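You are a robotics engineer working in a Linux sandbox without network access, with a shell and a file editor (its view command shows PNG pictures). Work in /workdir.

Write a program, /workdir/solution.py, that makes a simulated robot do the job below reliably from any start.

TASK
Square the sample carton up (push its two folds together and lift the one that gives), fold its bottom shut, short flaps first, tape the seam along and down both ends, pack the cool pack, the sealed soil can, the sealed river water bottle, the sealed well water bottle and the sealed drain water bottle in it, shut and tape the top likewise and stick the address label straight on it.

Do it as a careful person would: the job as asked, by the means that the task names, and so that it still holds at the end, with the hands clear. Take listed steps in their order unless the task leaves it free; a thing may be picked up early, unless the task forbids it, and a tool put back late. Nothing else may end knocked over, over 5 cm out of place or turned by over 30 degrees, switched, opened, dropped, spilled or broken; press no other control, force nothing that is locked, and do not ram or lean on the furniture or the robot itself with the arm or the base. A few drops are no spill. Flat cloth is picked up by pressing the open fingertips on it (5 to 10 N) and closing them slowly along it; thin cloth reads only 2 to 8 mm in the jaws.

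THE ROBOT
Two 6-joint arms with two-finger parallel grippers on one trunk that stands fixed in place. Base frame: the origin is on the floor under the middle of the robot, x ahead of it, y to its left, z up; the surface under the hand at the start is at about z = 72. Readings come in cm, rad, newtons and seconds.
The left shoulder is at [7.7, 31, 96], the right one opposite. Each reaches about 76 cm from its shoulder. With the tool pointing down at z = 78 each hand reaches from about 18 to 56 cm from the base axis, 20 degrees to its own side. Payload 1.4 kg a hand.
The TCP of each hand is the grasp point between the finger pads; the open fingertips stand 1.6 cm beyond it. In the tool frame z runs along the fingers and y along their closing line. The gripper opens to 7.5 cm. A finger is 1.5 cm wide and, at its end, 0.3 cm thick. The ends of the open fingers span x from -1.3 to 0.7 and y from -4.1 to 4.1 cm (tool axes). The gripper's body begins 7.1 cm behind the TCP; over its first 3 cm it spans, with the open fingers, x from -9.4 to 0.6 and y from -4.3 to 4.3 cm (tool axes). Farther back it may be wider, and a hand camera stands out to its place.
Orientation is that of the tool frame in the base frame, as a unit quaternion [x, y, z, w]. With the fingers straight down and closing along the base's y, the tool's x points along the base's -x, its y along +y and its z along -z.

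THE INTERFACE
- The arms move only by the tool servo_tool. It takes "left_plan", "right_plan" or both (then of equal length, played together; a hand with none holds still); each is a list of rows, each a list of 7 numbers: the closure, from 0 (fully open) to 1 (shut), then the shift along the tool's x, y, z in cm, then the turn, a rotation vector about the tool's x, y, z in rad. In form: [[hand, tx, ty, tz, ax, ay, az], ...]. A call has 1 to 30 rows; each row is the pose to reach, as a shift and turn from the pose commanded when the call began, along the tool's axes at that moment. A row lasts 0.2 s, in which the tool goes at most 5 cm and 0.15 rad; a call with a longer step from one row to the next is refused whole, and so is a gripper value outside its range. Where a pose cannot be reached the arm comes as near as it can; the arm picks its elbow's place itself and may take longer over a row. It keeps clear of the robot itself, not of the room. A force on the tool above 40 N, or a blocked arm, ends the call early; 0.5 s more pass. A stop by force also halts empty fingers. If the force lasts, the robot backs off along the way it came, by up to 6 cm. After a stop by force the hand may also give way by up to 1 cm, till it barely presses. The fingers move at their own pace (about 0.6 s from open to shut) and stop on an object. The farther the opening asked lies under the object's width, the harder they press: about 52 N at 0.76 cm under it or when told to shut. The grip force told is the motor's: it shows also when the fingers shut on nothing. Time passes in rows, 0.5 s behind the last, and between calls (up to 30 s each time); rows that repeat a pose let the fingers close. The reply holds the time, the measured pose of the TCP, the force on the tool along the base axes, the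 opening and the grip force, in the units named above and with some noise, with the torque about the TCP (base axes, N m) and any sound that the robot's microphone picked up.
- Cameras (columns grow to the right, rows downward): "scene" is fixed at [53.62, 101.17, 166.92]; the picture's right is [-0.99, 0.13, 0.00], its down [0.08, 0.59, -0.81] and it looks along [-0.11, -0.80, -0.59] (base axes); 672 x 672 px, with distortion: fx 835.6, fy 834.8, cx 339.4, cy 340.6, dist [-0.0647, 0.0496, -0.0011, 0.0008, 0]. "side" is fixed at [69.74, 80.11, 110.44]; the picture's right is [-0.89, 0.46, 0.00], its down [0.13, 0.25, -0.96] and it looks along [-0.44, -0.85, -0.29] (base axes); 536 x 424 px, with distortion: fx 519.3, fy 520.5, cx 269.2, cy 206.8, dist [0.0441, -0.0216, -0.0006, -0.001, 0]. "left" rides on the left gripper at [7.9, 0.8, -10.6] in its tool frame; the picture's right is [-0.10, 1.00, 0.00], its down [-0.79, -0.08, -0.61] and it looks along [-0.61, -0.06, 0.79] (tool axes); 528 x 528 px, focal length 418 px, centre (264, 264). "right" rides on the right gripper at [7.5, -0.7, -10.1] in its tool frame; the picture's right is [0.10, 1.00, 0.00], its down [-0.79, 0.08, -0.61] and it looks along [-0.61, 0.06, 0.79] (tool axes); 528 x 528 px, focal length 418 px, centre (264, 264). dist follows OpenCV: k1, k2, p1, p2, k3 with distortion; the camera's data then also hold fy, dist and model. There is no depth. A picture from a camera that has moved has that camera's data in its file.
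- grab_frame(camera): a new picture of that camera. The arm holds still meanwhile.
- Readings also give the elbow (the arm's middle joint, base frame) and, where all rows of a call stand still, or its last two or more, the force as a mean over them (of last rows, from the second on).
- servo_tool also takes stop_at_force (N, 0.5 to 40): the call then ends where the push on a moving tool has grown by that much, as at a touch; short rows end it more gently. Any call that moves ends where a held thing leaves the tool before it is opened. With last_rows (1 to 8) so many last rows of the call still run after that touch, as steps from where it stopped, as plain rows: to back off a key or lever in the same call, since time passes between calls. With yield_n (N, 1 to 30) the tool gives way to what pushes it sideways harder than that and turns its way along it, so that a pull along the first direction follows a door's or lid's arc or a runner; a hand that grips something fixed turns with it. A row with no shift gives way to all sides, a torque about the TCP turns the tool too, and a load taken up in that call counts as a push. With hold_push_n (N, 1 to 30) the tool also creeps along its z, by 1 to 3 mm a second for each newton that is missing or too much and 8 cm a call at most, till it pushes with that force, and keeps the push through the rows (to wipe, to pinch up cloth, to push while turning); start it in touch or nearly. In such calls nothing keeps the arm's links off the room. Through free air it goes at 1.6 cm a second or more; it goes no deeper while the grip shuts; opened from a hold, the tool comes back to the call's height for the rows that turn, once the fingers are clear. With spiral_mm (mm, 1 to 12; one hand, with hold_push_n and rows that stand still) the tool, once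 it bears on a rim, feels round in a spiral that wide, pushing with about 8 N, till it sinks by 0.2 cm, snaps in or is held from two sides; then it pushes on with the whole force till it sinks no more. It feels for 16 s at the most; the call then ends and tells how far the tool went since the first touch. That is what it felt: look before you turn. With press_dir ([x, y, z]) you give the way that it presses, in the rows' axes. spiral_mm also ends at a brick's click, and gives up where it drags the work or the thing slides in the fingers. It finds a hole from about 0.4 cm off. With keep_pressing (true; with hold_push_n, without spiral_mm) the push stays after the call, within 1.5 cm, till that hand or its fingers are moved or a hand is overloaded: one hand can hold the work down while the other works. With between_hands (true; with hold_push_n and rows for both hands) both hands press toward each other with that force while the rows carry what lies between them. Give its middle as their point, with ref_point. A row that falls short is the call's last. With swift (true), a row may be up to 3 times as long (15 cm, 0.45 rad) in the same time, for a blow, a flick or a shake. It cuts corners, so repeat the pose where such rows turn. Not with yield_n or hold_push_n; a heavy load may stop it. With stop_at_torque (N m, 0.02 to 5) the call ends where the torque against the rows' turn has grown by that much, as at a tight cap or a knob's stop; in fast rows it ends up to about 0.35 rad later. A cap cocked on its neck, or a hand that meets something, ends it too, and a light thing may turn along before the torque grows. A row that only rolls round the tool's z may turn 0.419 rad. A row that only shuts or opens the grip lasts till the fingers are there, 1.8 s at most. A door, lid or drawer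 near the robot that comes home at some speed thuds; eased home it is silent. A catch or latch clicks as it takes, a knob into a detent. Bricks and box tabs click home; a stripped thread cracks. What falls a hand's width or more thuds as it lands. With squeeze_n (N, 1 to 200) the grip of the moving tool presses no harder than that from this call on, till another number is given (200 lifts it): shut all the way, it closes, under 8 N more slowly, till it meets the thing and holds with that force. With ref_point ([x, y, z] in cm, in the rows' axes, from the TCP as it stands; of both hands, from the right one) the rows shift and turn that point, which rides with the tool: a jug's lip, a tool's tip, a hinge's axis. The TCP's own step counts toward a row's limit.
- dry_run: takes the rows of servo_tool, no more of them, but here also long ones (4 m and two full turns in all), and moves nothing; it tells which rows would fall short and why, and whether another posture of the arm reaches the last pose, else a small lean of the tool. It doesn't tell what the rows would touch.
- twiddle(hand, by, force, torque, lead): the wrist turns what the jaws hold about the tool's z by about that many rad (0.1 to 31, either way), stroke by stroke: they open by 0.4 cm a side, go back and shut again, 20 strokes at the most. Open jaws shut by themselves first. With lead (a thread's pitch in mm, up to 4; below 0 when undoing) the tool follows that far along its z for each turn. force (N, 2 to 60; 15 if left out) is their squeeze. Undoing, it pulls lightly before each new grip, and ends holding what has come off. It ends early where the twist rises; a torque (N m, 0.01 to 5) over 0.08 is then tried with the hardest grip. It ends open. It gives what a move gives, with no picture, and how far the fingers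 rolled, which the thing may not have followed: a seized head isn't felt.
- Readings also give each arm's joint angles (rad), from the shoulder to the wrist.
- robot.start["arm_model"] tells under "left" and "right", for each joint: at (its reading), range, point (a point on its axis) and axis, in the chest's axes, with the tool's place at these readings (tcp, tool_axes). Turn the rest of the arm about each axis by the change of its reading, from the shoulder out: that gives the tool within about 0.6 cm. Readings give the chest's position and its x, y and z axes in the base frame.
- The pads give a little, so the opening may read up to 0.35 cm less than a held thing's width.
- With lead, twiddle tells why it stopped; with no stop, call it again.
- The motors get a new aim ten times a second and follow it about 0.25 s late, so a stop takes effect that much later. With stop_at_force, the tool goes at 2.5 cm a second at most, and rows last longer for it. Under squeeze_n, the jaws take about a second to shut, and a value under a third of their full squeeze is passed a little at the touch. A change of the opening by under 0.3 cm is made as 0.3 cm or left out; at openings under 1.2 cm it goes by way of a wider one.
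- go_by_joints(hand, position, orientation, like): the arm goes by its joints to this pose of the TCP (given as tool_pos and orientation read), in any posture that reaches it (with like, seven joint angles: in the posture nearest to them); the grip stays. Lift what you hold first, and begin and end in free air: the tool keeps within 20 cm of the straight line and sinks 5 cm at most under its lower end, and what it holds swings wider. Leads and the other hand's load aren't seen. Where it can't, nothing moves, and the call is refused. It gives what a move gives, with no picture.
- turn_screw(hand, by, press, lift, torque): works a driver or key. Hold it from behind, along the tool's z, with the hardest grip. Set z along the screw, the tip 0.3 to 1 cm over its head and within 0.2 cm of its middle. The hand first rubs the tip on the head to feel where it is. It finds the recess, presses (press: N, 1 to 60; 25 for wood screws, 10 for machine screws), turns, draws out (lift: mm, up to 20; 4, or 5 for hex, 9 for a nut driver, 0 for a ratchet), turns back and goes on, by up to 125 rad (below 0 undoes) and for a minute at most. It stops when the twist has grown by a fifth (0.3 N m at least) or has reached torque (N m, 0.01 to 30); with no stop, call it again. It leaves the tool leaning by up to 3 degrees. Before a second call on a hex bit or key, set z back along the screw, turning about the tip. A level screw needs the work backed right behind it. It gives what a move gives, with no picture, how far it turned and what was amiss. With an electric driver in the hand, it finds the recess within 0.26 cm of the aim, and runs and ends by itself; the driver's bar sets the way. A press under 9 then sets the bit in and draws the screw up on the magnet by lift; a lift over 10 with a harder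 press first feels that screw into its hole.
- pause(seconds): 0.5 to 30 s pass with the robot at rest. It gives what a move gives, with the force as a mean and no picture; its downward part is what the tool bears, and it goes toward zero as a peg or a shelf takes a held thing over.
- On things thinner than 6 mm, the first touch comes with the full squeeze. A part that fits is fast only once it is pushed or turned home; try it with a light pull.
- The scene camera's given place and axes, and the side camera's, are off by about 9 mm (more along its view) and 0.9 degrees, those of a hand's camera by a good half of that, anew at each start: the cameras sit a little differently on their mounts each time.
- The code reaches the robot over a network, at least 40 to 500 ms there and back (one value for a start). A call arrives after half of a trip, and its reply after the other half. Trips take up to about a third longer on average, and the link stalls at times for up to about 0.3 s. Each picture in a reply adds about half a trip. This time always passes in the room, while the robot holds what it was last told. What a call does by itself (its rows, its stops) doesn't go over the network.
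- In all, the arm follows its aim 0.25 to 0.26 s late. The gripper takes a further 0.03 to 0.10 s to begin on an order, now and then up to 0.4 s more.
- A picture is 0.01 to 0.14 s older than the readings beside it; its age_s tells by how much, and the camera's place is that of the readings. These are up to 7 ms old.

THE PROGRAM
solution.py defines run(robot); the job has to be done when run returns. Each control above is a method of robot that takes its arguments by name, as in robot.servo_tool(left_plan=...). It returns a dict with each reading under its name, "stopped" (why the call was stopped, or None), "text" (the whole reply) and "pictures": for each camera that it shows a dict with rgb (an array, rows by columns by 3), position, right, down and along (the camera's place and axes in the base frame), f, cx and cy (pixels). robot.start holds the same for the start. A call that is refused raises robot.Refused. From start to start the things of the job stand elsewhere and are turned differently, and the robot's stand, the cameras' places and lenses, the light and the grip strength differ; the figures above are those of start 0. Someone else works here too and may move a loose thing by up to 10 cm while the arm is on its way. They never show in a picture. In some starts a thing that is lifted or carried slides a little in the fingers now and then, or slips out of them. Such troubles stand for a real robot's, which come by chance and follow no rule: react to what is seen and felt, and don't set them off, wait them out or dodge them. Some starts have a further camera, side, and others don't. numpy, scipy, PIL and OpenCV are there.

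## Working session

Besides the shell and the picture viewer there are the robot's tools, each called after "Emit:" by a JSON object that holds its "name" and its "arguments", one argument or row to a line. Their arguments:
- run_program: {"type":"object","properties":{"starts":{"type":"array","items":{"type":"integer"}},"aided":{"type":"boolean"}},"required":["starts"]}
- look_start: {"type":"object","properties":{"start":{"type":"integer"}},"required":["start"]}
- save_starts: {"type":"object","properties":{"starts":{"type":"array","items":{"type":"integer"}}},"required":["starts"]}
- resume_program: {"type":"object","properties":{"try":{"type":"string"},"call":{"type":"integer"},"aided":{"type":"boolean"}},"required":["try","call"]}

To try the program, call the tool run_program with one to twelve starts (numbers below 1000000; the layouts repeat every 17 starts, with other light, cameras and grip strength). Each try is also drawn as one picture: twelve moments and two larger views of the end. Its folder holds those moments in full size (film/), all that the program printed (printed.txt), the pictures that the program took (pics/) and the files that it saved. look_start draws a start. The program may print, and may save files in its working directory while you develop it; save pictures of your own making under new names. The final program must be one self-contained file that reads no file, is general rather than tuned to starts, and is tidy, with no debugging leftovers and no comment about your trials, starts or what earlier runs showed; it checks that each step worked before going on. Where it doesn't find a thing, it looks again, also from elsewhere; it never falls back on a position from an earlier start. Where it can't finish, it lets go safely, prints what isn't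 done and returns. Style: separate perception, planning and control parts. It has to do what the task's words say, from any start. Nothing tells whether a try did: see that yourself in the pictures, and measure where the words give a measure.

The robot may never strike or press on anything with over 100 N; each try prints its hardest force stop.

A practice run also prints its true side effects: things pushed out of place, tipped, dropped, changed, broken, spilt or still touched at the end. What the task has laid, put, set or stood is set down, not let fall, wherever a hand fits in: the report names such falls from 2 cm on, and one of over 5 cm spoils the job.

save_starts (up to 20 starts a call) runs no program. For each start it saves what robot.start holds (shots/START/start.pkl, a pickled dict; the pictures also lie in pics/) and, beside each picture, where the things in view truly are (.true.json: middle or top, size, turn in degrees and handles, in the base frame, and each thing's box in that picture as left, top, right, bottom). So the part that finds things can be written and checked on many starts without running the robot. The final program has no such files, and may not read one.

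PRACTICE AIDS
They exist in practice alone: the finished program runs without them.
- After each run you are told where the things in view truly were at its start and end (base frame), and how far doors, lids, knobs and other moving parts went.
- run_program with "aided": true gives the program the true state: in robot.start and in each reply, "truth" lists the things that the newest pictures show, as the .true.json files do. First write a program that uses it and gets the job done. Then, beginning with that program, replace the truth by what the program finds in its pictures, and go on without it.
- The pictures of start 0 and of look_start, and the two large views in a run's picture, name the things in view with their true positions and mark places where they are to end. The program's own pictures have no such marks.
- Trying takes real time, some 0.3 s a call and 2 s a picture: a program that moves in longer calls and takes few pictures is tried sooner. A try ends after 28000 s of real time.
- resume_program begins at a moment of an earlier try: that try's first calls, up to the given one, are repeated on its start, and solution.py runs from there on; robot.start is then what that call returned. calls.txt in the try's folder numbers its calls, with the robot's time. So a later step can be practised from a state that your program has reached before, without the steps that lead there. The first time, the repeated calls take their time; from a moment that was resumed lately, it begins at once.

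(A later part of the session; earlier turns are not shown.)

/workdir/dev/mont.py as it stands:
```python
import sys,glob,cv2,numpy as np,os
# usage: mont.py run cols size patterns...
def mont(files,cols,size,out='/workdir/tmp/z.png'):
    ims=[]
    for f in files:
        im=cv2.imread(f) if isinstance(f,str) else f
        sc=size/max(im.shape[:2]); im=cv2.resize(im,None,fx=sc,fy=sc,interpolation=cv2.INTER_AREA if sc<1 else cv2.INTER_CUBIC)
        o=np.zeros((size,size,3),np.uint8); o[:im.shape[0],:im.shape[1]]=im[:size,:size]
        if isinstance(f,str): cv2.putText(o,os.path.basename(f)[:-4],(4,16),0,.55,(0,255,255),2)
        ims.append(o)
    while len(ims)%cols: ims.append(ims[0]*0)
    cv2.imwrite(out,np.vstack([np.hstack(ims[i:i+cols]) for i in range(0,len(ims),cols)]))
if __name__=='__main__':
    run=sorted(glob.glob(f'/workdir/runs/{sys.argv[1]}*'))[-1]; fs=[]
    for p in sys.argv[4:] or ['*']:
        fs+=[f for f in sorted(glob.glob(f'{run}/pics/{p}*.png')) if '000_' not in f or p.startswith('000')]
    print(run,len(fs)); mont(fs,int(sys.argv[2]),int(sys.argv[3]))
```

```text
start 149: the program ran to its end; ended at 1691 s after 733 calls; force stops 0; side effects: none; picture: runs/148_start149/film.png
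truly, at the start (base frame, cm): sample carton middle [31.7, -10.8, 72.2], turned -141.0 degrees; cool pack middle [55.3, 1.4, 73.2], turned 131.0 degrees; sample carton inside top [28.9, -7.3, 80.3], turned -141.0 degrees; sealed soil can middle [67.9, 5.7, 73.6], turned -47.0 degrees; sealed river water bottle middle [56.0, 13.1, 75.8], turned 147.0 degrees; sealed well water bottle middle [43.2, 4.4, 75.8], turned 36.0 degrees; sealed drain water bottle middle [62.4, 9.9, 75.8], turned -55.0 degrees; address label middle [62.9, -14.1, 79.5], turned -115.0 degrees; sample carton left wall middle [34.5, -8.6, 72.8], turned to 2.0 degrees (shut 90.0, open 0.0); sample carton left top flap middle [39.9, -15.4, 72.8], turned to 0.0 degrees (shut 90.0, open 0.0); sample carton front top flap middle [37.4, -17.9, 72.2], turned to 0.0 degrees (shut 90.0, open 0.0); sample carton left bottom flap middle [29.0, -1.8, 72.8], turned to 0.0 degrees (shut 90.0, open 0.0); sample carton back wall middle [19.2, -20.8, 73.1], turned to 178.0 degrees (shut 90.0, open 0.0); sample carton front bottom flap middle [26.0, -3.7, 72.2], turned to 0.0 degrees (shut 90.0, open 0.0); sample carton back top flap middle [25.0, -27.9, 73.1], turned to 0.0 degrees (shut 90.0, open 0.0); sample carton back bottom flap middle [13.5, -13.7, 73.1], turned to 0.0 degrees (shut 90.0, open 0.0)
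truly, at the end (base frame, cm): sample carton middle [45.2, -13.3, 77.2], turned -59.0 degrees; cool pack middle [38.7, -17.6, 73.9], turned -57.0 degrees; sample carton inside top [38.2, -17.5, 72.8], turned -59.0 degrees; sealed soil can middle [38.0, -17.2, 76.7], turned -125.0 degrees; sealed river water bottle middle [33.3, -10.0, 76.5], turned -51.0 degrees; sealed well water bottle middle [42.6, -25.6, 76.5], turned -2.0 degrees; sealed drain water bottle middle [33.3, -20.6, 76.1], turned -22.0 degrees; address label middle [40.4, -15.4, 82.5], turned -148.0 degrees; carton leaflet middle [36.5, -59.3, 85.3], turned -137.0 degrees; sample carton right top flap middle [42.1, -24.0, 81.9], turned to 89.8 degrees (shut 90.0, open 0.0); sample carton back top flap middle [34.7, -19.7, 82.3], turned to 89.6 degrees (shut 90.0, open 0.0)
truly, parts that move: sample carton left wall turns from 90 (shut) to 0 (open) degrees: 2 at the start, 2 to 119 on the way, 89.8 at the end; sample carton left top flap turns from 90 (shut) to 0 (open) degrees: 0 at the start, 0 to 107.5 on the way, 89.8 at the end; sample carton front top flap turns from 90 (shut) to 0 (open) degrees: 0 at the start, -33.6 to 90.1 on the way, 90.1 at the end; sample carton left bottom flap turns from 90 (shut) to 0 (open) degrees: 0 at the start, 0 to 150.8 on the way, 89.7 at the end; sample carton back wall turns from 90 (shut) to 0 (open) degrees: 178 at the start, 61 to 178 on the way, 90.2 at the end; sample carton front bottom flap turns from 90 (shut) to 0 (open) degrees: 0 at the start, -4.7 to 90.3 on the way, 90 at the end; sample carton back top flap turns from 90 (shut) to 0 (open) degrees: 0 at the start, -0.5 to 90.3 on the way, 89.6 at the end; sample carton back bottom flap turns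 from 90 (shut) to 0 (open) degrees: 0 at the start, -4.8 to 90.3 on the way, 90 at the end
The carton is packed, taped and labelled.

start 151: the program ran to its end; ended at 2051 s after 906 calls; force stops 0; side effects: none; picture: runs/148_start151/film.png
truly, at the start (base frame, cm): sample carton middle [38.5, -16.1, 72.2], turned -67.0 degrees; cool pack middle [34.3, 7.4, 73.2], turned 65.0 degrees; sample carton inside top [34.4, -17.8, 80.3], turned -67.0 degrees; sealed soil can middle [42.1, 24.2, 73.6], turned -70.0 degrees; sealed river water bottle middle [46.1, 14.8, 75.8], turned -150.0 degrees; sealed well water bottle middle [63.7, -3.8, 75.8], turned 99.0 degrees; sealed drain water bottle middle [34.1, 22.6, 75.8], turned 4.0 degrees; address label middle [58.9, 14.7, 79.5], turned -91.0 degrees; sample carton left bottom flap middle [29.1, -16.3, 72.8], turned to 0.0 degrees (shut 90.0, open 0.0); sample carton front bottom flap middle [30.1, -19.7, 72.2], turned to 0.0 degrees (shut 90.0, open 0.0); sample carton left wall middle [37.1, -12.8, 72.8], turned to 2.0 degrees (shut 90.0, open 0.0); sample carton left top flap middle [45.2, -9.4, 72.8], turned to 0.0 degrees (shut 90.0, open 0.0); sample carton front top flap middle [46.9, -12.4, 72.2], turned to 0.0 degrees (shut 90.0, open 0.0); sample carton back bottom flap middle [36.5, -34.4, 73.1], turned to 0.0 degrees (shut 90.0, open 0.0); sample carton back wall middle [44.9, -30.7, 73.1], turned to 178.0 degrees (shut 90.0, open 0.0); label feeder middle [61.5, 14.6, 75.7], turned -91.0 degrees
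truly, at the end (base frame, cm): sample carton middle [50.6, -12.2, 77.2], turned -58.0 degrees; cool pack middle [44.4, -16.6, 73.9], turned -57.0 degrees; sample carton inside top [43.6, -16.5, 72.8], turned -58.0 degrees; sealed soil can middle [44.1, -17.2, 76.7], turned 71.0 degrees; sealed river water bottle middle [39.1, -8.7, 76.5], turned 9.0 degrees; sealed well water bottle middle [48.5, -24.7, 76.5], turned 102.0 degrees; sealed drain water bottle middle [39.0, -19.8, 76.1], turned 40.0 degrees; address label middle [46.6, -14.1, 82.5], turned -149.0 degrees; red tape gun middle [47.7, -57.6, 74.9], turned 7.0 degrees; sample carton right top flap middle [47.7, -23.0, 81.9], turned to 89.9 degrees (shut 90.0, open 0.0); sample carton back top flap middle [40.2, -18.7, 82.3], turned to 89.8 degrees (shut 90.0, open 0.0)
truly, parts that move: sample carton left bottom flap turns from 90 (shut) to 0 (open) degrees: 0 at the start, -0.5 to 155.6 on the way, 89.7 at the end; sample carton front bottom flap turns from 90 (shut) to 0 (open) degrees: 0 at the start, -5.3 to 90.3 on the way, 90 at the end; sample carton left wall turns from 90 (shut) to 0 (open) degrees: 2 at the start, 2 to 116 on the way, 89.8 at the end; sample carton left top flap turns from 90 (shut) to 0 (open) degrees: 0 at the start, -0.3 to 104.9 on the way, 89.9 at the end; sample carton front top flap turns from 90 (shut) to 0 (open) degrees: 0 at the start, -17.3 to 90.3 on the way, 90.2 at the end; sample carton back bottom flap turns from 90 (shut) to 0 (open) degrees: 0 at the start, -5.8 to 90.3 on the way, 90 at the end; sample carton back wall turns from 90 (shut) to 0 (open) degrees: 178 at the start, 64 to 178 on the way, 90.2 at the end; sample carton right bottom flap turns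 from 90 (shut) to 0 (open) degrees: -0 at the start, -2 to 113.6 on the way, 89.7 at the end
Setback while trying to tape the bottom: the arm cannot go there
Setback while trying to tape the top: a long flap does not shut
Setback while trying to tape the top: stopped in row 10 (right hand): the held thing left the tool; the commanded pose is now the measured one
The carton is packed, taped and labelled.

start 148: the program ran to its end; ended at 2805 s after 1181 calls; force stops 0; side effects: none; picture: runs/148_start148/film.png
truly, at the start (base frame, cm): sample carton middle [40.5, -7.4, 72.2], turned -156.0 degrees; cool pack middle [53.7, 4.9, 73.2], turned -45.0 degrees; sample carton inside top [38.7, -3.3, 80.3], turned -156.0 degrees; sealed soil can middle [57.4, 33.5, 73.6], turned 19.0 degrees; sealed river water bottle middle [62.1, 23.1, 75.8], turned -84.0 degrees; sealed well water bottle middle [43.4, 17.2, 75.8], turned 102.0 degrees; sealed drain water bottle middle [66.7, 16.2, 75.8], turned -12.0 degrees; address label middle [69.5, 0.9, 79.5], turned -128.0 degrees; sample carton back wall middle [25.9, -13.8, 73.1], turned to 178.0 degrees (shut 90.0, open 0.0); sample carton back top flap middle [29.5, -22.2, 73.1], turned to 0.0 degrees (shut 90.0, open 0.0); sample carton back bottom flap middle [22.2, -5.5, 73.1], turned to 0.0 degrees (shut 90.0, open 0.0); sample carton left wall middle [43.7, -6.0, 72.8], turned to 2.0 degrees (shut 90.0, open 0.0); sample carton front top flap middle [44.2, -15.8, 72.2], turned to 0.0 degrees (shut 90.0, open 0.0); sample carton right bottom flap middle [19.1, -7.3, 72.5], turned to -0.0 degrees (shut 90.0, open 0.0); sample carton front bottom flap middle [36.8, 1.0, 72.2], turned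 to 0.0 degrees (shut 90.0, open 0.0); sample carton left top flap middle [47.2, -14.0, 72.8], turned to 0.0 degrees (shut 90.0, open 0.0)
truly, at the end (base frame, cm): sample carton middle [46.9, -2.9, 77.2], turned -47.0 degrees; cool pack middle [41.2, -7.9, 73.9], turned 135.0 degrees; sample carton inside top [40.9, -8.5, 72.8], turned -47.0 degrees; sealed soil can middle [41.4, -8.6, 76.7], turned -69.0 degrees; sealed river water bottle middle [34.8, -2.2, 76.5], turned -34.0 degrees; sealed well water bottle middle [47.3, -15.3, 76.5], turned -62.0 degrees; sealed drain water bottle middle [37.0, -12.6, 76.1], turned 167.0 degrees; address label middle [43.2, -6.3, 82.5], turned -136.0 degrees; carton leaflet middle [39.9, -49.6, 85.3], turned -134.0 degrees
truly, parts that move: sample carton back wall turns from 90 (shut) to 0 (open) degrees: 178 at the start, 60.3 to 178 on the way, 90.2 at the end; sample carton back top flap turns from 90 (shut) to 0 (open) degrees: 0 at the start, -1.4 to 90.3 on the way, 89.8 at the end; sample carton back bottom flap turns from 90 (shut) to 0 (open) degrees: 0 at the start, -6.4 to 90.3 on the way, 90 at the end; sample carton left wall turns from 90 (shut) to 0 (open) degrees: 2 at the start, 2 to 119.7 on the way, 89.8 at the end; sample carton front top flap turns from 90 (shut) to 0 (open) degrees: 0 at the start, -38.7 to 90.3 on the way, 90.2 at the end; sample carton right bottom flap turns from 90 (shut) to 0 (open) degrees: -0 at the start, -1.6 to 115.3 on the way, 89.7 at the end; sample carton front bottom flap turns from 90 (shut) to 0 (open) degrees: 0 at the start, -4.5 to 90.3 on the way, 90 at the end; sample carton left top flap turns from 90 (shut) to 0 (open) degrees: 0 at the start, -0.5 to 105.8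 on the way, 89.9 at the end
Setback while trying to tape the bottom: the arm cannot go there
Setback while trying to tape the bottom: the arm cannot go there
Setback while trying to tape the bottom: the arm cannot go there
Setback while trying to tape the bottom: the arm cannot go there
Setback while trying to tape the bottom: the arm cannot go there
The carton is packed, taped and labelled.

start 143: the program ran to its end; ended at 1802 s after 749 calls; force stops 0; side effects: none; picture: runs/148_start143/film.png
truly, at the start (base frame, cm): sample carton middle [36.3, 14.1, 72.2], turned -70.0 degrees; cool pack middle [31.0, 35.9, 73.2], turned -28.0 degrees; sample carton inside top [32.1, 12.6, 80.3], turned -70.0 degrees; sealed soil can middle [43.6, 46.7, 73.6], turned -84.0 degrees; sealed river water bottle middle [56.0, 19.3, 75.8], turned 133.0 degrees; sealed well water bottle middle [48.2, 33.5, 75.8], turned 167.0 degrees; sealed drain water bottle middle [55.4, 54.7, 75.8], turned 44.0 degrees; address label middle [58.8, 42.0, 79.5], turned -82.0 degrees; red tape gun middle [44.2, -27.6, 74.9], turned 10.0 degrees; collection vial middle [32.8, -63.5, 77.3], turned -90.0 degrees; sample carton right bottom flap middle [34.6, -7.2, 72.5], turned to -0.0 degrees (shut 90.0, open 0.0); collection vial middle [32.8, -67.5, 77.3], turned -90.0 degrees; sample carton back bottom flap middle [33.1, -4.0, 73.1], turned to 0.0 degrees (shut 90.0, open 0.0); sample carton right wall middle [42.9, -4.3, 72.5], turned to 2.0 degrees (shut 90.0, open 0.0); collection vial middle [32.8, -71.5, 77.3], turned -90.0 degrees; sample carton back wall middle [41.7, -1.0, 73.1], turned to 178.0 degrees (shut 90.0, open 0.0)
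truly, at the end (base frame, cm): sample carton middle [44.7, -3.4, 77.2], turned -58.0 degrees; cool pack middle [38.0, -8.6, 73.9], turned -54.0 degrees; sample carton inside top [37.8, -7.8, 72.8], turned -58.0 degrees; sealed soil can middle [37.4, -7.2, 76.7], turned -19.0 degrees; sealed river water bottle middle [31.6, -0.6, 76.5], turned -156.0 degrees; sealed well water bottle middle [41.4, -15.7, 76.5], turned 121.0 degrees; sealed drain water bottle middle [33.4, -10.6, 76.1], turned -34.0 degrees; address label middle [40.1, -5.3, 82.5], turned -148.0 degrees; collection vial middle [32.8, -63.5, 77.3], turned -90.0 degrees; collection vial middle [32.8, -67.5, 77.3], turned -90.0 degrees; collection vial middle [32.8, -71.5, 77.3], turned -90.0 degrees; collection vial middle [32.8, -75.5, 77.3], turned -90.0 degrees; vial carrier middle [46.8, -71.5, 75.3], turned -87.0 degrees
truly, parts that move: sample carton right bottom flap turns from 90 (shut) to 0 (open) degrees: -0 at the start, -2.1 to 110.9 on the way, 89.7 at the end; sample carton back bottom flap turns from 90 (shut) to 0 (open) degrees: 0 at the start, -5.6 to 90.3 on the way, 90 at the end; sample carton right wall turns from 90 (shut) to 0 (open) degrees: 2 at the start, 2 to 119.9 on the way, 89.9 at the end; sample carton back wall turns from 90 (shut) to 0 (open) degrees: 178 at the start, 60.1 to 178 on the way, 90.1 at the end; sample carton left top flap turns from 90 (shut) to 0 (open) degrees: 0 at the start, -0.4 to 110 on the way, 89.9 at the end; sample carton front top flap turns from 90 (shut) to 0 (open) degrees: 0 at the start, -26.7 to 90.3 on the way, 90.2 at the end; sample carton left wall turns from 90 (shut) to 0 (open) degrees: 2 at the start, 2 to 119.9 on the way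, 89.9 at the end; sample carton left bottom flap turns from 90 (shut) to 0 (open) degrees: 0 at the start, 0 to 130.8 on the way, 89.7 at the end
Setback while trying to turn the box over: the carton is not where it was
Trying again: stopped in row 5 (left hand): the held thing left the tool; the commanded pose is now the measured one
The carton is packed, taped and labelled.

start 146: the program ran to its end; ended at 1966 s after 746 calls; force stops 0; side effects: none; picture: runs/148_start146/film.png
truly, at the start (base frame, cm): sample carton middle [32.7, 1.4, 72.2], turned -129.0 degrees; cool pack middle [57.2, 12.3, 73.2], turned 104.0 degrees; sample carton inside top [29.3, 4.1, 80.3], turned -129.0 degrees; sealed soil can middle [56.0, 30.0, 73.6], turned 163.0 degrees; sealed river water bottle middle [67.8, 25.4, 75.8], turned -154.0 degrees; sealed well water bottle middle [50.9, 24.3, 75.8], turned 56.0 degrees; sealed drain water bottle middle [76.7, 12.3, 75.8], turned 37.0 degrees; address label middle [65.0, -4.1, 79.5], turned -162.0 degrees; sample carton back wall middle [22.7, -11.1, 73.1], turned to 178.0 degrees (shut 90.0, open 0.0); sample carton back bottom flap middle [15.6, -5.4, 73.1], turned to 0.0 degrees (shut 90.0, open 0.0); sample carton back top flap middle [29.8, -16.8, 73.1], turned to 0.0 degrees (shut 90.0, open 0.0); sample carton left wall middle [34.9, 4.1, 72.8], turned to 2.0 degrees (shut 90.0, open 0.0); sample carton front bottom flap middle [25.6, 7.1, 72.2], turned to 0.0 degrees (shut 90.0, open 0.0); sample carton front top flap middle [39.9, -4.4, 72.2], turned to 0.0 degrees (shut 90.0, open 0.0); sample carton left bottom flap middle [28.1, 9.6, 72.8], turned to 0.0 degrees (shut 90.0, open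 0.0); sample carton left top flap middle [41.8, -1.4, 72.8], turned to 0.0 degrees (shut 90.0, open 0.0)
truly, at the end (base frame, cm): sample carton middle [48.3, -5.1, 77.2], turned -49.0 degrees; cool pack middle [42.3, -9.1, 73.9], turned -49.0 degrees; sample carton inside top [42.1, -10.5, 72.8], turned -49.0 degrees; sealed soil can middle [41.7, -9.3, 76.7], turned 132.0 degrees; sealed river water bottle middle [36.4, -2.9, 76.5], turned -103.0 degrees; sealed well water bottle middle [47.9, -17.3, 76.5], turned 5.0 degrees; sealed drain water bottle middle [37.8, -13.7, 76.1], turned -129.0 degrees; address label middle [44.0, -8.2, 82.5], turned -138.0 degrees; carton leaflet middle [36.4, -51.6, 85.3], turned -135.0 degrees; red tape gun middle [12.5, -36.3, 74.9], turned -41.0 degrees
truly, parts that move: sample carton back wall turns from 90 (shut) to 0 (open) degrees: 178 at the start, 56.7 to 178 on the way, 90.3 at the end; sample carton back bottom flap turns from 90 (shut) to 0 (open) degrees: 0 at the start, -4.1 to 90.3 on the way, 90 at the end; sample carton back top flap turns from 90 (shut) to 0 (open) degrees: 0 at the start, -0.5 to 90.3 on the way, 89.8 at the end; sample carton left wall turns from 90 (shut) to 0 (open) degrees: 2 at the start, 2 to 123.3 on the way, 89.7 at the end; sample carton front bottom flap turns from 90 (shut) to 0 (open) degrees: 0 at the start, -16.6 to 90.3 on the way, 90 at the end; sample carton front top flap turns from 90 (shut) to 0 (open) degrees: 0 at the start, -34.8 to 90.3 on the way, 90.3 at the end; sample carton left bottom flap turns from 90 (shut) to 0 (open) degrees: 0 at the start, 0 to 145.4 on the way, 89.7 at the end; sample carton left top flap turns from 90 (shut) to 0 (open) degrees: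 0 at the start, -0.8 to 106.8 on the way, 90 at the end
The carton is packed, taped and labelled.

start 141: the program ran to its end; ended at 2138 s after 809 calls; force stops 0; side effects: none; picture: runs/148_start141/film.png
truly, at the start (base frame, cm): sample carton middle [28.4, -18.5, 72.2], turned -131.0 degrees; cool pack middle [40.5, 4.5, 73.2], turned 42.0 degrees; sample carton inside top [25.0, -15.6, 80.3], turned -131.0 degrees; sealed soil can middle [43.3, 16.9, 73.6], turned -41.0 degrees; sealed river water bottle middle [43.6, -6.6, 75.8], turned -33.0 degrees; sealed well water bottle middle [51.0, 10.0, 75.8], turned 111.0 degrees; sealed drain water bottle middle [49.2, 23.2, 75.8], turned 48.0 degrees; address label middle [61.1, -0.7, 79.5], turned -171.0 degrees; sample carton left wall middle [30.7, -15.9, 72.8], turned to 2.0 degrees (shut 90.0, open 0.0); sample carton left bottom flap middle [24.1, -10.1, 72.8], turned to 0.0 degrees (shut 90.0, open 0.0); sample carton front bottom flap middle [21.5, -12.5, 72.2], turned to 0.0 degrees (shut 90.0, open 0.0); sample carton left top flap middle [37.3, -21.6, 72.8], turned to 0.0 degrees (shut 90.0, open 0.0); sample carton front top flap middle [35.2, -24.5, 72.2], turned to 0.0 degrees (shut 90.0, open 0.0); sample carton back wall middle [17.9, -30.6, 73.1], turned to 178.0 degrees (shut 90.0, open 0.0); sample carton back bottom flap middle [11.0, -24.6, 73.1], turned to 0.0 degrees (shut 90.0, open 0.0); sample carton back top flap middle [24.7, -36.6, 73.1], turned to 0.0 degrees (shut 90.0, open 0.0)
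truly, at the end (base frame, cm): sample carton middle [45.1, -9.6, 77.2], turned -57.0 degrees; cool pack middle [38.8, -13.5, 73.9], turned 124.0 degrees; sample carton inside top [38.3, -14.1, 72.8], turned -57.0 degrees; sealed soil can middle [37.8, -13.3, 76.7], turned -97.0 degrees; sealed river water bottle middle [33.3, -7.0, 76.5], turned -53.0 degrees; sealed well water bottle middle [43.0, -22.0, 76.5], turned 65.0 degrees; sealed drain water bottle middle [33.7, -17.4, 76.1], turned -100.0 degrees; address label middle [40.3, -11.6, 82.5], turned -146.0 degrees; carton leaflet middle [28.9, -60.6, 85.3], turned -134.0 degrees; sample carton right top flap middle [42.5, -20.5, 81.9], turned to 90.0 degrees (shut 90.0, open 0.0)
truly, parts that move: sample carton left wall turns from 90 (shut) to 0 (open) degrees: 2 at the start, 2 to 116 on the way, 89.8 at the end; sample carton left bottom flap turns from 90 (shut) to 0 (open) degrees: 0 at the start, 0 to 128.7 on the way, 89.7 at the end; sample carton front bottom flap turns from 90 (shut) to 0 (open) degrees: 0 at the start, -4.9 to 90.3 on the way, 90 at the end; sample carton left top flap turns from 90 (shut) to 0 (open) degrees: 0 at the start, 0 to 108.7 on the way, 90 at the end; sample carton front top flap turns from 90 (shut) to 0 (open) degrees: 0 at the start, -33.4 to 90.3 on the way, 90.3 at the end; sample carton back wall turns from 90 (shut) to 0 (open) degrees: 178 at the start, 64 to 178 on the way, 90.2 at the end; sample carton back bottom flap turns from 90 (shut) to 0 (open) degrees: 0 at the start, -1.5 to 90.3 on the way, 90 at the end; sample carton back top flap turns from 90 (shut) to 0 (open) degrees: 0 at the start, -0.7 to 90.3 on the way, 89.8 at the end
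The carton is packed, taped and labelled.

start 145: the program ran to its end; ended at 1781 s after 700 calls; force stops 0; side effects: none; picture: runs/148_start145/film.png
truly, at the start (base frame, cm): sample carton middle [44.1, 6.8, 72.2], turned -81.0 degrees; cool pack middle [52.5, 51.9, 73.2], turned -161.0 degrees; sample carton inside top [39.7, 6.1, 80.3], turned -81.0 degrees; sealed soil can middle [40.6, 45.8, 73.6], turned -148.0 degrees; sealed river water bottle middle [35.0, 25.3, 75.8], turned 110.0 degrees; sealed well water bottle middle [45.4, 22.9, 75.8], turned 15.0 degrees; sealed drain water bottle middle [31.4, 45.3, 75.8], turned -11.0 degrees; address label middle [58.7, 37.9, 79.5], turned -81.0 degrees; sample carton left bottom flap middle [34.9, 8.8, 72.8], turned to 0.0 degrees (shut 90.0, open 0.0); sample carton front bottom flap middle [35.1, 5.3, 72.2], turned to 0.0 degrees (shut 90.0, open 0.0); sample carton back bottom flap middle [37.7, -10.5, 73.1], turned to 0.0 degrees (shut 90.0, open 0.0); sample carton left wall middle [43.5, 10.2, 72.8], turned to 2.0 degrees (shut 90.0, open 0.0); sample carton right bottom flap middle [38.6, -13.9, 72.5], turned to -0.0 degrees (shut 90.0, open 0.0); sample carton back wall middle [46.7, -9.0, 73.1], turned to 178.0 degrees (shut 90.0, open 0.0); sample carton right wall middle [47.2, -12.5, 72.5], turned to 2.0 degrees (shut 90.0, open 0.0); sample carton left top flap middle [52.2, 11.6, 72.8], turned to 0.0 degrees (shut 90.0, open 0.0)
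truly, at the end (base frame, cm): sample carton middle [50.5, -11.2, 77.2], turned -61.0 degrees; cool pack middle [44.1, -15.7, 73.9], turned -56.0 degrees; sample carton inside top [43.3, -15.1, 72.8], turned -61.0 degrees; sealed soil can middle [43.9, -15.5, 76.7], turned 38.0 degrees; sealed river water bottle middle [38.8, -7.4, 76.5], turned 81.0 degrees; sealed well water bottle middle [46.6, -24.0, 76.5], turned -14.0 degrees; sealed drain water bottle middle [39.4, -17.3, 76.1], turned -147.0 degrees; address label middle [46.9, -13.4, 82.5], turned -150.0 degrees; collection vial middle [37.8, -68.5, 77.3], turned -90.0 degrees; collection vial middle [37.8, -72.5, 77.3], turned -90.0 degrees; sample carton right top flap middle [47.0, -21.8, 81.9], turned to 90.0 degrees (shut 90.0, open 0.0); red tape gun middle [49.0, -34.9, 74.9], turned 17.0 degrees; collection vial middle [37.8, -76.5, 77.3], turned -90.0 degrees; sample carton right wall middle [49.0, -25.4, 77.2], turned to 89.8 degrees (shut 90.0, open 0.0); sample carton back top flap middle [39.7, -17.1, 82.3], turned to 89.8 degrees (shut 90.0, open 0.0)
truly, parts that move: sample carton left bottom flap turns from 90 (shut) to 0 (open) degrees: 0 at the start, 0 to 134.9 on the way, 89.7 at the end; sample carton front bottom flap turns from 90 (shut) to 0 (open) degrees: 0 at the start, -4.4 to 90.3 on the way, 90 at the end; sample carton back bottom flap turns from 90 (shut) to 0 (open) degrees: 0 at the start, -5.6 to 90.3 on the way, 90 at the end; sample carton left wall turns from 90 (shut) to 0 (open) degrees: 2 at the start, 2 to 118.2 on the way, 89.9 at the end; sample carton right bottom flap turns from 90 (shut) to 0 (open) degrees: -0 at the start, -0.8 to 117.4 on the way, 89.7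 at the end; sample carton back wall turns from 90 (shut) to 0 (open) degrees: 178 at the start, 61.8 to 178 on the way, 90.2 at the end; sample carton right wall turns from 90 (shut) to 0 (open) degrees: 2 at the start, 2 to 118.2 on the way, 89.8 at the end; sample carton left top flap turns from 90 (shut) to 0 (open) degrees: 0 at the start, 0 to 108.7 on the way, 90 at the end
The carton is packed, taped and labelled.

start 136: the program ran to its end; ended at 1774 s after 763 calls; force stops 0; side effects: none; picture: runs/148_start136/film.png
truly, at the start (base frame, cm): sample carton middle [33.1, -17.5, 72.2], turned -135.0 degrees; cool pack middle [42.3, 8.6, 73.2], turned 6.0 degrees; sample carton inside top [29.9, -14.4, 80.3], turned -135.0 degrees; sealed soil can middle [56.1, 17.0, 73.6], turned 168.0 degrees; sealed river water bottle middle [47.8, 19.6, 75.8], turned -160.0 degrees; sealed well water bottle middle [51.8, 4.6, 75.8], turned -162.0 degrees; sealed drain water bottle middle [63.6, 8.0, 75.8], turned 31.0 degrees; address label middle [61.7, -6.6, 79.5], turned -135.0 degrees; sample carton left bottom flap middle [29.4, -8.9, 72.8], turned to 0.0 degrees (shut 90.0, open 0.0); sample carton left wall middle [35.6, -15.1, 72.8], turned to 2.0 degrees (shut 90.0, open 0.0); sample carton front bottom flap middle [26.6, -11.1, 72.2], turned to 0.0 degrees (shut 90.0, open 0.0); sample carton left top flap middle [41.8, -21.2, 72.8], turned to 0.0 degrees (shut 90.0, open 0.0); sample carton front top flap middle [39.5, -24.0, 72.2], turned to 0.0 degrees (shut 90.0, open 0.0); sample carton back bottom flap middle [15.3, -22.4, 73.1], turned to 0.0 degrees (shut 90.0, open 0.0); sample carton back wall middle [21.8, -28.8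, 73.1], turned to 178.0 degrees (shut 90.0, open 0.0); sample carton back top flap middle [28.2, -35.3, 73.1], turned to 0.0 degrees (shut 90.0, open 0.0)
truly, at the end (base frame, cm): sample carton middle [48.5, -9.8, 77.2], turned -53.0 degrees; cool pack middle [43.3, -15.0, 73.9], turned -52.0 degrees; sealed soil can middle [43.0, -16.0, 76.7], turned -87.0 degrees; sealed river water bottle middle [36.0, -7.8, 76.5], turned 99.0 degrees; sealed well water bottle middle [46.7, -22.7, 76.5], turned -148.0 degrees; sealed drain water bottle middle [38.5, -17.9, 76.1], turned 170.0 degrees; address label middle [43.9, -12.8, 82.5], turned -142.0 degrees; carton leaflet middle [31.6, -64.1, 85.3], turned -135.0 degrees; sample carton right top flap middle [46.5, -20.8, 81.9], turned to 89.9 degrees (shut 90.0, open 0.0)
truly, parts that move: sample carton left bottom flap turns from 90 (shut) to 0 (open) degrees: 0 at the start, 0 to 143.7 on the way, 89.7 at the end; sample carton left wall turns from 90 (shut) to 0 (open) degrees: 2 at the start, 2 to 118.7 on the way, 89.8 at the end; sample carton front bottom flap turns from 90 (shut) to 0 (open) degrees: 0 at the start, -4.3 to 90.3 on the way, 90 at the end; sample carton left top flap turns from 90 (shut) to 0 (open) degrees: 0 at the start, -1.4 to 109.2 on the way, 89.9 at the end; sample carton front top flap turns from 90 (shut) to 0 (open) degrees: 0 at the start, -28.7 to 90.3 on the way, 90.2 at the end; sample carton back bottom flap turns from 90 (shut) to 0 (open) degrees: 0 at the start, -0.8 to 90.3 on the way, 90 at the end; sample carton back wall turns from 90 (shut) to 0 (open) degrees: 178 at the start, 61.3 to 178 on the way, 90.2 at the end; sample carton back top flap turns from 90 (shut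) to 0 (open) degrees: 0 at the start, -0.3 to 90.3 on the way, 89.9 at the end
Trying again: the river water bottle is not in the fingers
Setback while trying to stand it up: the carton is not where it was
The carton is packed, taped and labelled.

start 138: the program ran to its end; ended at 1845 s after 737 calls; force stops 0; side effects: none; picture: runs/148_start138/film.png
truly, at the start (base frame, cm): sample carton middle [33.2, -16.5, 72.2], turned -104.0 degrees; cool pack middle [47.6, 2.4, 73.2], turned 16.0 degrees; sample carton inside top [28.9, -15.4, 80.3], turned -104.0 degrees; sealed soil can middle [67.9, 14.2, 73.6], turned -102.0 degrees; sealed river water bottle middle [54.5, -6.1, 75.8], turned -73.0 degrees; sealed well water bottle middle [54.8, 12.8, 75.8], turned 154.0 degrees; sealed drain water bottle middle [60.1, -13.7, 75.8], turned -106.0 degrees; address label middle [67.8, -4.5, 79.5], turned -141.0 degrees; sample carton left bottom flap middle [25.6, -10.9, 72.8], turned to 0.0 degrees (shut 90.0, open 0.0); sample carton left wall middle [34.1, -13.1, 72.8], turned to 2.0 degrees (shut 90.0, open 0.0); sample carton front bottom flap middle [24.4, -14.2, 72.2], turned to 0.0 degrees (shut 90.0, open 0.0); sample carton left top flap middle [42.6, -15.2, 72.8], turned to 0.0 degrees (shut 90.0, open 0.0); sample carton back wall middle [29.3, -32.0, 73.1], turned to 178.0 degrees (shut 90.0, open 0.0); sample carton front top flap middle [42.1, -18.7, 72.2], turned to 0.0 degrees (shut 90.0, open 0.0); sample carton back bottom flap middle [20.4, -29.7, 73.1], turned to 0.0 degrees (shut 90.0, open 0.0); sample carton back top flap middle [38.1, -34.2, 73.1], turned to 0.0 degrees (shut 90.0, open 0.0)
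truly, at the end (base frame, cm): sample carton middle [47.8, -10.5, 77.2], turned -55.0 degrees; cool pack middle [42.1, -15.1, 73.9], turned -52.0 degrees; sample carton inside top [41.2, -15.3, 72.8], turned -55.0 degrees; sealed soil can middle [41.8, -15.6, 76.7], turned 26.0 degrees; sealed river water bottle middle [35.9, -8.4, 76.5], turned -105.0 degrees; sealed well water bottle middle [46.0, -23.4, 76.5], turned 56.0 degrees; sealed drain water bottle middle [37.4, -17.8, 76.1], turned 113.0 degrees; address label middle [43.9, -12.7, 82.5], turned -144.0 degrees; carton leaflet middle [37.5, -64.5, 85.3], turned -134.0 degrees; sample carton right top flap middle [45.6, -21.5, 81.9], turned to 89.9 degrees (shut 90.0, open 0.0); red tape gun middle [10.7, -51.6, 74.9], turned -30.0 degrees; sample carton back top flap middle [37.8, -17.7, 82.3], turned to 89.7 degrees (shut 90.0, open 0.0)
truly, parts that move: sample carton left bottom flap turns from 90 (shut) to 0 (open) degrees: 0 at the start, 0 to 137.3 on the way, 89.7 at the end; sample carton left wall turns from 90 (shut) to 0 (open) degrees: 2 at the start, 2 to 121.4 on the way, 89.9 at the end; sample carton front bottom flap turns from 90 (shut) to 0 (open) degrees: 0 at the start, -3 to 90.3 on the way, 90 at the end; sample carton left top flap turns from 90 (shut) to 0 (open) degrees: 0 at the start, 0 to 107.5 on the way, 89.9 at the end; sample carton back wall turns from 90 (shut) to 0 (open) degrees: 178 at the start, 58.6 to 178 on the way, 90.1 at the end; sample carton front top flap turns from 90 (shut) to 0 (open) degrees: 0 at the start, -31.8 to 90.3 on the way, 90.2 at the end; sample carton back bottom flap turns from 90 (shut) to 0 (open) degrees: 0 at the start, -5.4 to 90.3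 on the way, 90 at the end; sample carton back top flap turns from 90 (shut) to 0 (open) degrees: 0 at the start, -1.6 to 90.3 on the way, 89.7 at the end
The carton is packed, taped and labelled.
```

```bash
cd /workdir; cp solution.py tmp/solution_148.py; rm -rf tmp/src_148; cp -r src tmp/src_148; ls runs/148_start140 runs/148_start140/pics | head -40; tail -150 runs/148_start140/calls.txt | cut -c1-150 | head -70
```

```text
runs/148_start140:
calls.txt
film
film.png
pics
printed.txt
solution.py

runs/148_start140/pics:
000_left.json
000_left.png
000_right.json
000_right.png
000_scene.json
000_scene.png
000_side.json
000_side.png
003_left.json
003_left.png
006_right.json
006_right.png
008_left.json
008_left.png
011_right.json
011_right.png
013_left.json
013_left.png
016_right.json
016_right.png
017_scene.json
017_scene.png
023_left.json
023_left.png
025_left.json
025_left.png
028_left.json
028_left.png
030_left.json
030_left.png
034_left.json
184 479.8 s servo_tool
185 481.1 s servo_tool
186 482.4 s servo_tool
187 483.7 s servo_tool
188 485.0 s servo_tool
189 486.3 s servo_tool
190 490.0 s servo_tool
191 491.5 s servo_tool
192 491.6 s grab_frame
193 496.9 s servo_tool
194 497.1 s grab_frame
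195 497.6 s grab_frame
196 502.9 s servo_tool
197 509.7 s servo_tool
198 513.8 s servo_tool
199 516.7 s servo_tool
200 519.4 s servo_tool
201 520.7 s servo_tool
202 525.2 s servo_tool
203 527.1 s servo_tool
204 528.6 s servo_tool
205 531.8 s servo_tool
206 535.7 s servo_tool
207 538.2 s servo_tool
208 540.8 s servo_tool
209 542.2 s servo_tool
210 544.4 s servo_tool
211 548.1 s servo_tool
212 550.8 s servo_tool
213 552.7 s servo_tool
214 554.2 s servo_tool
215 559.3 s servo_tool
216 561.8 s servo_tool
217 563.3 s servo_tool
218 565.4 s servo_tool
219 565.6 s grab_frame
220 572.7 s servo_tool
221 574.6 s servo_tool
222 574.8 s grab_frame
223 579.2 s servo_tool
224 579.4 s grab_frame
225 582.2 s servo_tool
226 582.4 s grab_frame
227 585.3 s servo_tool
228 585.4 s grab_frame
229 587.3 s servo_tool
230 588.6 s servo_tool
231 589.9 s servo_tool
232 594.6 s servo_tool
233 601.5 s servo_tool
234 604.2 s servo_tool
235 604.4 s grab_frame
236 611.6 s servo_tool
237 613.9 s servo_tool
238 614.1 s grab_frame
239 619.0 s servo_tool
240 619.1 s grab_frame
241 622.3 s servo_tool
242 622.5 s grab_frame
243 625.9 s servo_tool
244 626.1 s grab_frame
245 628.1 s servo_tool
246 629.4 s servo_tool
247 630.7 s servo_tool
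248 635.4 s servo_tool
249 642.2 s servo_tool
250 644.1 s servo_tool
251 644.3 s grab_frame
252 651.3 s servo_tool
253 653.2 s servo_tool
```

View /workdir/runs/148_start140/film.png

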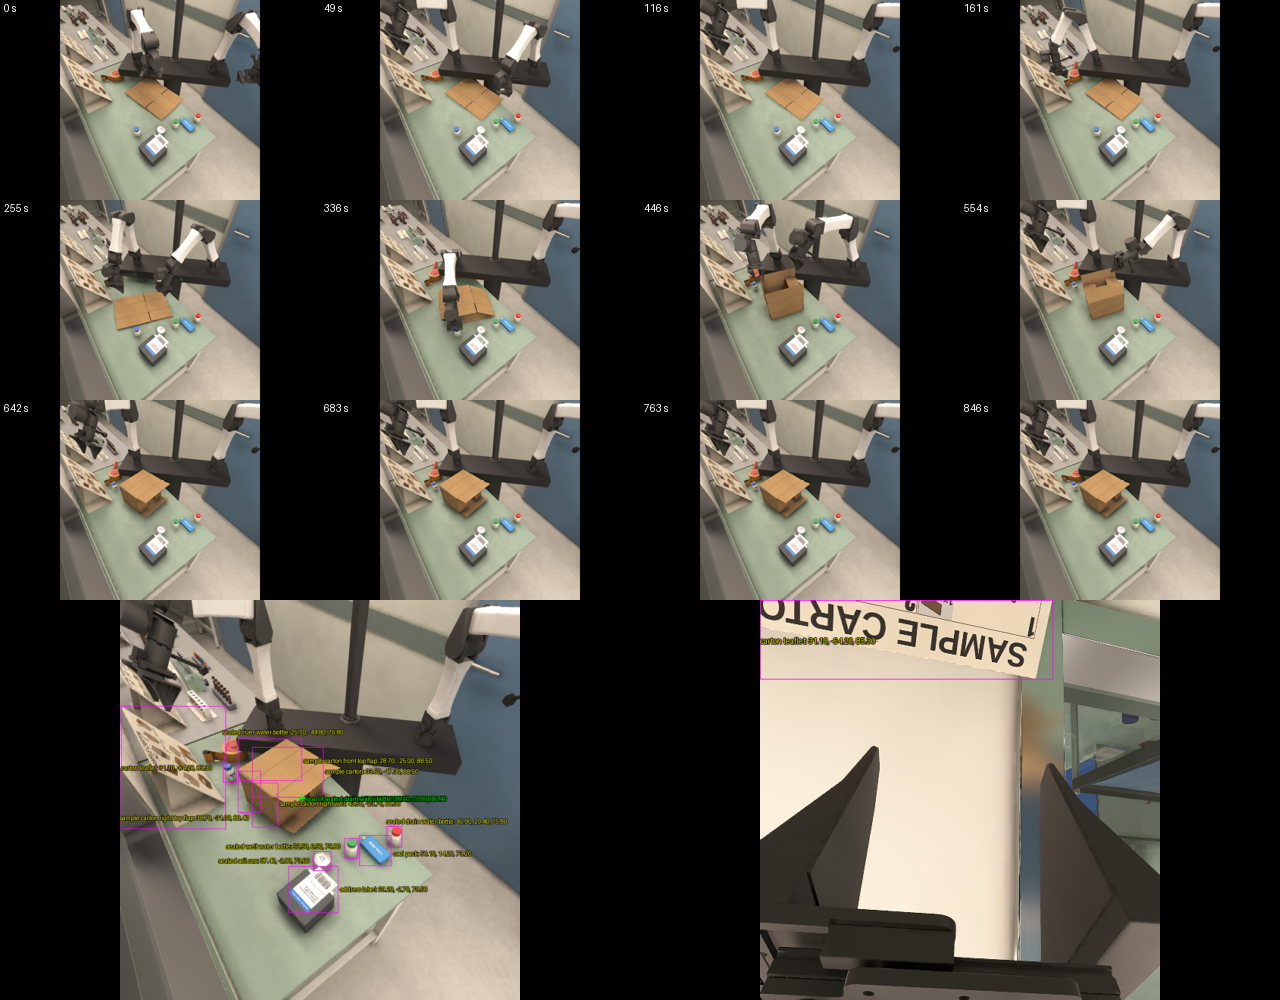

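```bash
cd /workdir; cat src/m_fold.py; cat dev/at.py
```

```text
def hold_force(box):
    """What keeps the flaps shut and the box in its place; a packed box helps with its weight."""
    return 16.0 if box.on_flaps else 12.5


def crease_force(bent):
    """About what the fingertips need to bend a short flap so far from its rest."""
    return min(4.5, 0.16 * bent)


class Folder(Erector):
    """Folding the upper flaps shut, the short ones first."""

    SET = 0.53                           # the share of a fold that a crease keeps
    HALF_SHUT, BEGUN = 44, 16            # from these angles on a short and a long flap count as folded

    def bend(self, hand, steps, holder):
        """Push a flap through (target, way to push, expected force) steps while the other hand holds against it."""
        hands, extra, lift = self.hands, 0.0, 0.5
        for target, push, force in steps:
            upward = Z - push[2] * push                             # along the flap, lest the fingertips slide down it
            force = np.clip(force + extra, 0, 7.5) * push + np.clip(lift, 0, 2) * upward
            hands.move(1.0, ramp=1.5, **{hand: target.pushing(force),
                                         OTHER[hand]: holder.pushing(force * [-0.8, -0.8, 0])})
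            extra, lift = extra - hands.lag(hand) @ push, lift - hands.lag(hand) @ upward
            if norm(hands.lag(hand)) > 3.6:
                raise Setback('the fingers have slid off a short flap')

    def start_left_flap(self):
        """Begin the left short flap out of the pinch; leaning in, it keeps the tube square."""
        hands, box = self.hands, self.world.carton
        holder = pinch_end(box, RIGHT)
        self.bend(LEFT, [(*in_fork(box, angle), crease_force(angle)) for angle in (10, 22, 34, 46, 58, 70)], holder)
        hands.move(1.0, left=leave_fork(box), right=holder)
        box.angles[LEFT_END] = 70 * self.SET

    def back_up(self, hand):
        """Set the fingertips against an end wall."""
        box = self.world.carton
        way = self.way(BACK_WALL[hand], box, work=box.panels())
        self.travel(hand, way[0])
        self.hands.move(1.0, **{hand: way[1]})
        return way

    def fold_short(self, hand, holder):
        """Fold a short flap well beyond shut, so that it stays half shut."""
        hands, box, side = self.hands, self.world.carton, END[hand]
        style = self.style(FOLD_SHORT[hand], box, work=all_but_flap(box, side))
        rest, deepest = box.angles[side], 118 if box.on_flaps else 103

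        def at(angle):
            return on_short_flap(box, hand, angle, *style)

        self.travel(hand, at(rest - 22)[0].raised(8))
        hands.move(**{hand: at(rest - 22)[0]})
        angles = np.linspace(rest + 8, deepest, 2 + int((deepest - rest) / 13))
        self.bend(hand, [(*at(angle), crease_force(angle - rest)) for angle in angles], holder)
        away = [at(angle)[0] for angle in (85, 55)]
        hands.move(1.2, ramp=1.5, **{hand: away + [away[-1].raised(8)], OTHER[hand]: holder})
        box.angles[side] = deepest * self.SET

    def fold_backed(self, hand):
        way = self.back_up(OTHER[hand])
        self.fold_short(hand, way[1])
        self.hands.move(**{OTHER[hand]: way[0]})

    def fold_first_short(self):
        """Square the standing tube, fold its left flap and lead it by the right one to the work place."""
        self.hold_square()
        hands, box = self.hands, self.world.carton
        self.start_left_flap()
        self.fold_short(LEFT, pinch_end(box, RIGHT))
        self.world.carton = box.at(self.work)
        holder = pinch_end(self.world.carton, RIGHT)
        hands.move(0.8, 3, rest=2, right=[pinch_end(box.at(box.place.toward(self.work, 0.5)), RIGHT), holder])
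        hands.grip(RIGHT, 3)
        hands.move(right=holder.opened(3).raised(7))

    def fold_shorts(self):
        """Fold each short flap that still stands."""
        world = self.world
        if world.carton.on_flaps and max(world.carton.angles[side] for side in END.values()) < 22:
            self.fold_first_short()
            self.find_box(6, 8)
        for hand in HANDS * 2:
            if world.carton.angles[END[hand]] < self.HALF_SHUT:
                self.fold_backed(hand)
                self.find_box(4 if world.carton.on_flaps else 1, 10)
        if min(world.carton.angles[side] for side in END.values()) < self.HALF_SHUT:
            raise Setback('a short flap does not stay folded')

    def pinch_long(self, side):
        """Take a long flap by its left end. Returns the hand's target at any angle of that flap."""
        hands, box = self.hands, self.world.carton
        (dip,), rest = self.style(ROLL_LONG[side], box, other=hands.spheres(RIGHT)), box.angles[side]
        outside = on_long_flap(box, side, rest, dip, -3.5).opened(4.5)
        self.travel(LEFT, outside)
        hands.move(1.2, left=on_long_flap(box, side, rest, dip).opened(4.5))
        hands.grip(LEFT, 0)
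        if hands.gap(LEFT) < 0.12:
            raise Setback('a long flap is not in the fingers')

        def at(angle, inward=2.5):
            hinge = np.cross(Z, heading(box.place.yaw + side))
            moment = np.interp(angle - rest, (0, 15, 30), (0.1, 0.33, 0.38)) * hinge
            return on_long_flap(box, side, angle, dip, inward).pushing(-4 * Z, -moment)
        return at

    def finish_long(self, side, at, start):
        """Roll a pinched long flap on from this angle, and let it go."""
        hands, fold = self.hands, long_folds(self.world.carton)[side]
        hands.move(1.0, 4.5, rest=2, left=[at(angle) for angle in np.linspace(start, fold, 4)])
        rest = fold * self.SET
        hands.move(1.0, 5, ramp=1.5, left=at(rest).slack())
        hands.grip(LEFT, 2.6)
        hands.move(1.2, left=at(rest, -4).slack().opened(2.6))
        self.world.carton.angles[side] = rest

    def trap_shorts(self, side):
        """Hold both short flaps down and trap them under a long flap."""
        hands, box = self.hands, self.world.carton
        above, down = self.way(SKI_ON, box, other=swept_by(self.arms[LEFT], self.way(ROLL_LONG[side], box)))
        self.park(LEFT)
        self.travel(RIGHT, above)
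        hands.move(1.0, ramp=1.2, right=[down.raised(5), down.raised(2).pushing(-4 * Z, at=SKI)])
        hands.move(CREEP, rest=2, right=down.pushing(-7.5 * Z, at=SKI))
        force = np.clip(7.5 + 2.5 * hands.lag(RIGHT, SKI)[2], 4, 13)
        hands.move(right=down.pushing(-force * Z, at=SKI))
        box.angles[LEFT_END] = box.angles[RIGHT_END] = 88
        at = self.pinch_long(side)
        hands.move(1.0, 4.5, left=[at(angle) for angle in (15, 30, 48)])
        hands.move(1.2, right=[down.raised(4), above.raised(2)])
        self.finish_long(side, at, 52)

    def fold_longs(self):
        """Fold both long flaps so far that they lean in over the short ones."""
        first, second = long_folds(self.world.carton)
        if self.world.carton.angles[first] < self.BEGUN:
            self.fold_shorts()
            self.trap_shorts(first)
        if self.world.carton.angles[second] < self.BEGUN:
            if not self.world.carton.on_flaps:
                self.find_box(2, 10)                                # over the low box, the hand brushes that flap back
            self.park(RIGHT)
            self.finish_long(second, self.pinch_long(second), 15)
        if min(self.find_box(2, 10).angles[side] for side in (first, second)) < self.BEGUN:
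            raise Setback('a long flap does not stay folded')

    def shut_longs(self):
        """Press both long flaps down; then the left hand alone holds them, a finger on each."""
        hands, box, sides = self.hands, self.world.carton, {LEFT: FAR_SIDE, RIGHT: NEAR_SIDE}
        styles = {hand: self.style(SHUT_LONG[hand], box) for hand in HANDS}

        def on(hand, angle, force=0.0):
            target, push = over_long_flap(box, sides[hand], angle, *styles[hand])
            return target.pushing(force * (push - OUTWARD[hand] * cos(angle) * box.place.u), at=finger(1, target.gap))

        rests = {hand: box.angles[side] for hand, side in sides.items()}
        stops = (0.08, 0.5), (0.38, 3), (0.65, 5.5), (0.84, 6.5), (1, 7)
        self.approach(**{hand: on(hand, max(18, rest - 25)).raised(5) for hand, rest in rests.items()})
        self.confirm_box(*HANDS)
        hands.move(**{hand: on(hand, max(18, rest - 25)) for hand, rest in rests.items()})
        hands.move(0.7 if min(rests.values()) < 70 else CREEP, **{
            hand: [on(hand, rest + share * (89 - rest), force) for share, force in stops]
            for hand, rest in rests.items()})
        if max(norm(hands.lag(hand)) for hand in HANDS) > 2.6:
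            raise Setback('a long flap does not shut')
        hands.bear_down(LEFT, hold_force(box))
        hands.move(1.2, right=[on(RIGHT, 90), on(RIGHT, 90).backed(8)])
        box.angles = dict.fromkeys(SIDES, 90.0)
# at.py RUN first last cols size [cams] : pictures taken between two calls, cropped about the box
import sys,glob,json,re; sys.path.insert(0,'/workdir/dev')
from mont import *; from base import load
run=sorted(glob.glob(f'/workdir/runs/{sys.argv[1]}*'))[-1]; a,b=map(int,sys.argv[2:4])
calls=[int(l.split()[0]) for l in open(run+'/calls.txt') if 'grab_frame' in l]
fs=[f for f in sorted(glob.glob(run+'/pics/*.png'),key=lambda f:int(os.path.basename(f).split('_')[0])) if '/000_' not in f]
calls=calls[len(calls)-len(fs):]; ims=[]; cams=sys.argv[6].split(',') if len(sys.argv)>6 else None
for n,f in zip(calls,fs):
    cam=f.split('_')[-1][:-4]
    if a<=n<=b and (not cams or cam in cams):
        im=cv2.imread(f)
        if len(sys.argv)>7:
            P=np.array(sys.argv[7:10],float); c=load(f[:-4]); s=int(c.K[0,0]*float(sys.argv[10])/np.linalg.norm(P-c.pos)); im=cv2.getRectSubPix(im,(2*s,2*s),tuple(map(float,c.proj(P))))
        im=cv2.resize(im,(int(sys.argv[5]),)*2,interpolation=cv2.INTER_CUBIC); cv2.putText(im,f'{n} {cam}',(4,16),0,.55,(0,255,255),2); ims.append(im)
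print(len(ims)); os.system('rm -f /workdir/tmp/z.png'); mont(ims,int(sys.argv[4]),int(sys.argv[5]))
```

```bash
cd /workdir; python3 dev/at.py 148_start140 170 225 4 330; ls runs/148_start140/film; sed -n 150,184p runs/148_start140/calls.txt | tr '\n' ';'; cd dev; ./show long_folds on_long_flap ROLL_LONG
```

```text
8
00_0s.png
01_49s.png
02_116s.png
03_161s.png
04_255s.png
05_336s.png
06_446s.png
07_554s.png
08_642s.png
09_683s.png
10_763s.png
11_846s.png
150 406.9 s servo_tool;151 408.4 s servo_tool;152 409.7 s servo_tool;153 411.0 s servo_tool;154 412.3 s servo_tool;155 413.6 s servo_tool;156 417.5 s servo_tool;157 421.8 s servo_tool;158 423.5 s servo_tool;159 425.2 s servo_tool;160 426.5 s servo_tool;161 427.8 s servo_tool;162 429.1 s servo_tool;163 430.4 s servo_tool;164 431.7 s servo_tool;165 433.0 s servo_tool;166 434.3 s servo_tool;167 438.4 s servo_tool;168 442.3 s servo_tool;169 443.8 s servo_tool;170 445.5 s servo_tool;171 445.7 s grab_frame;172 452.7 s servo_tool;173 454.8 s servo_tool;174 455.0 s grab_frame;175 461.2 s servo_tool;176 463.1 s servo_tool;177 469.9 s servo_tool;178 471.2 s servo_tool;179 472.9 s servo_tool;180 474.6 s servo_tool;181 475.8 s servo_tool;182 477.1 s servo_tool;183 478.5 s servo_tool;184 479.8 s servo_tool;# f_motions.py
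def on_long_flap(box, side, angle, dip=10, inward=2.5):
    """The hand that pinches a long flap at its left end and turns with it."""
    sign = 1 if side == FAR_SIDE else -1
    point = box.on_flap(side, angle, 5.8, sign * (HALF_LENGTH - 0.35 - inward))[0]
    return Target.tip(point, turn(box.place.u, sign * angle) @ box.place.aim(0, dip), 0)
# f_motions.py
def long_folds(box):
    """The long flaps in their order, and how far each is rolled.
    The first has to stay well folded, or the short flaps wedge it. At the lower box's far flap the wrist has less room.
    """
    return {FAR_SIDE: 75, NEAR_SIDE: 75} if box.on_flaps else {NEAR_SIDE: 75, FAR_SIDE: 60}
```

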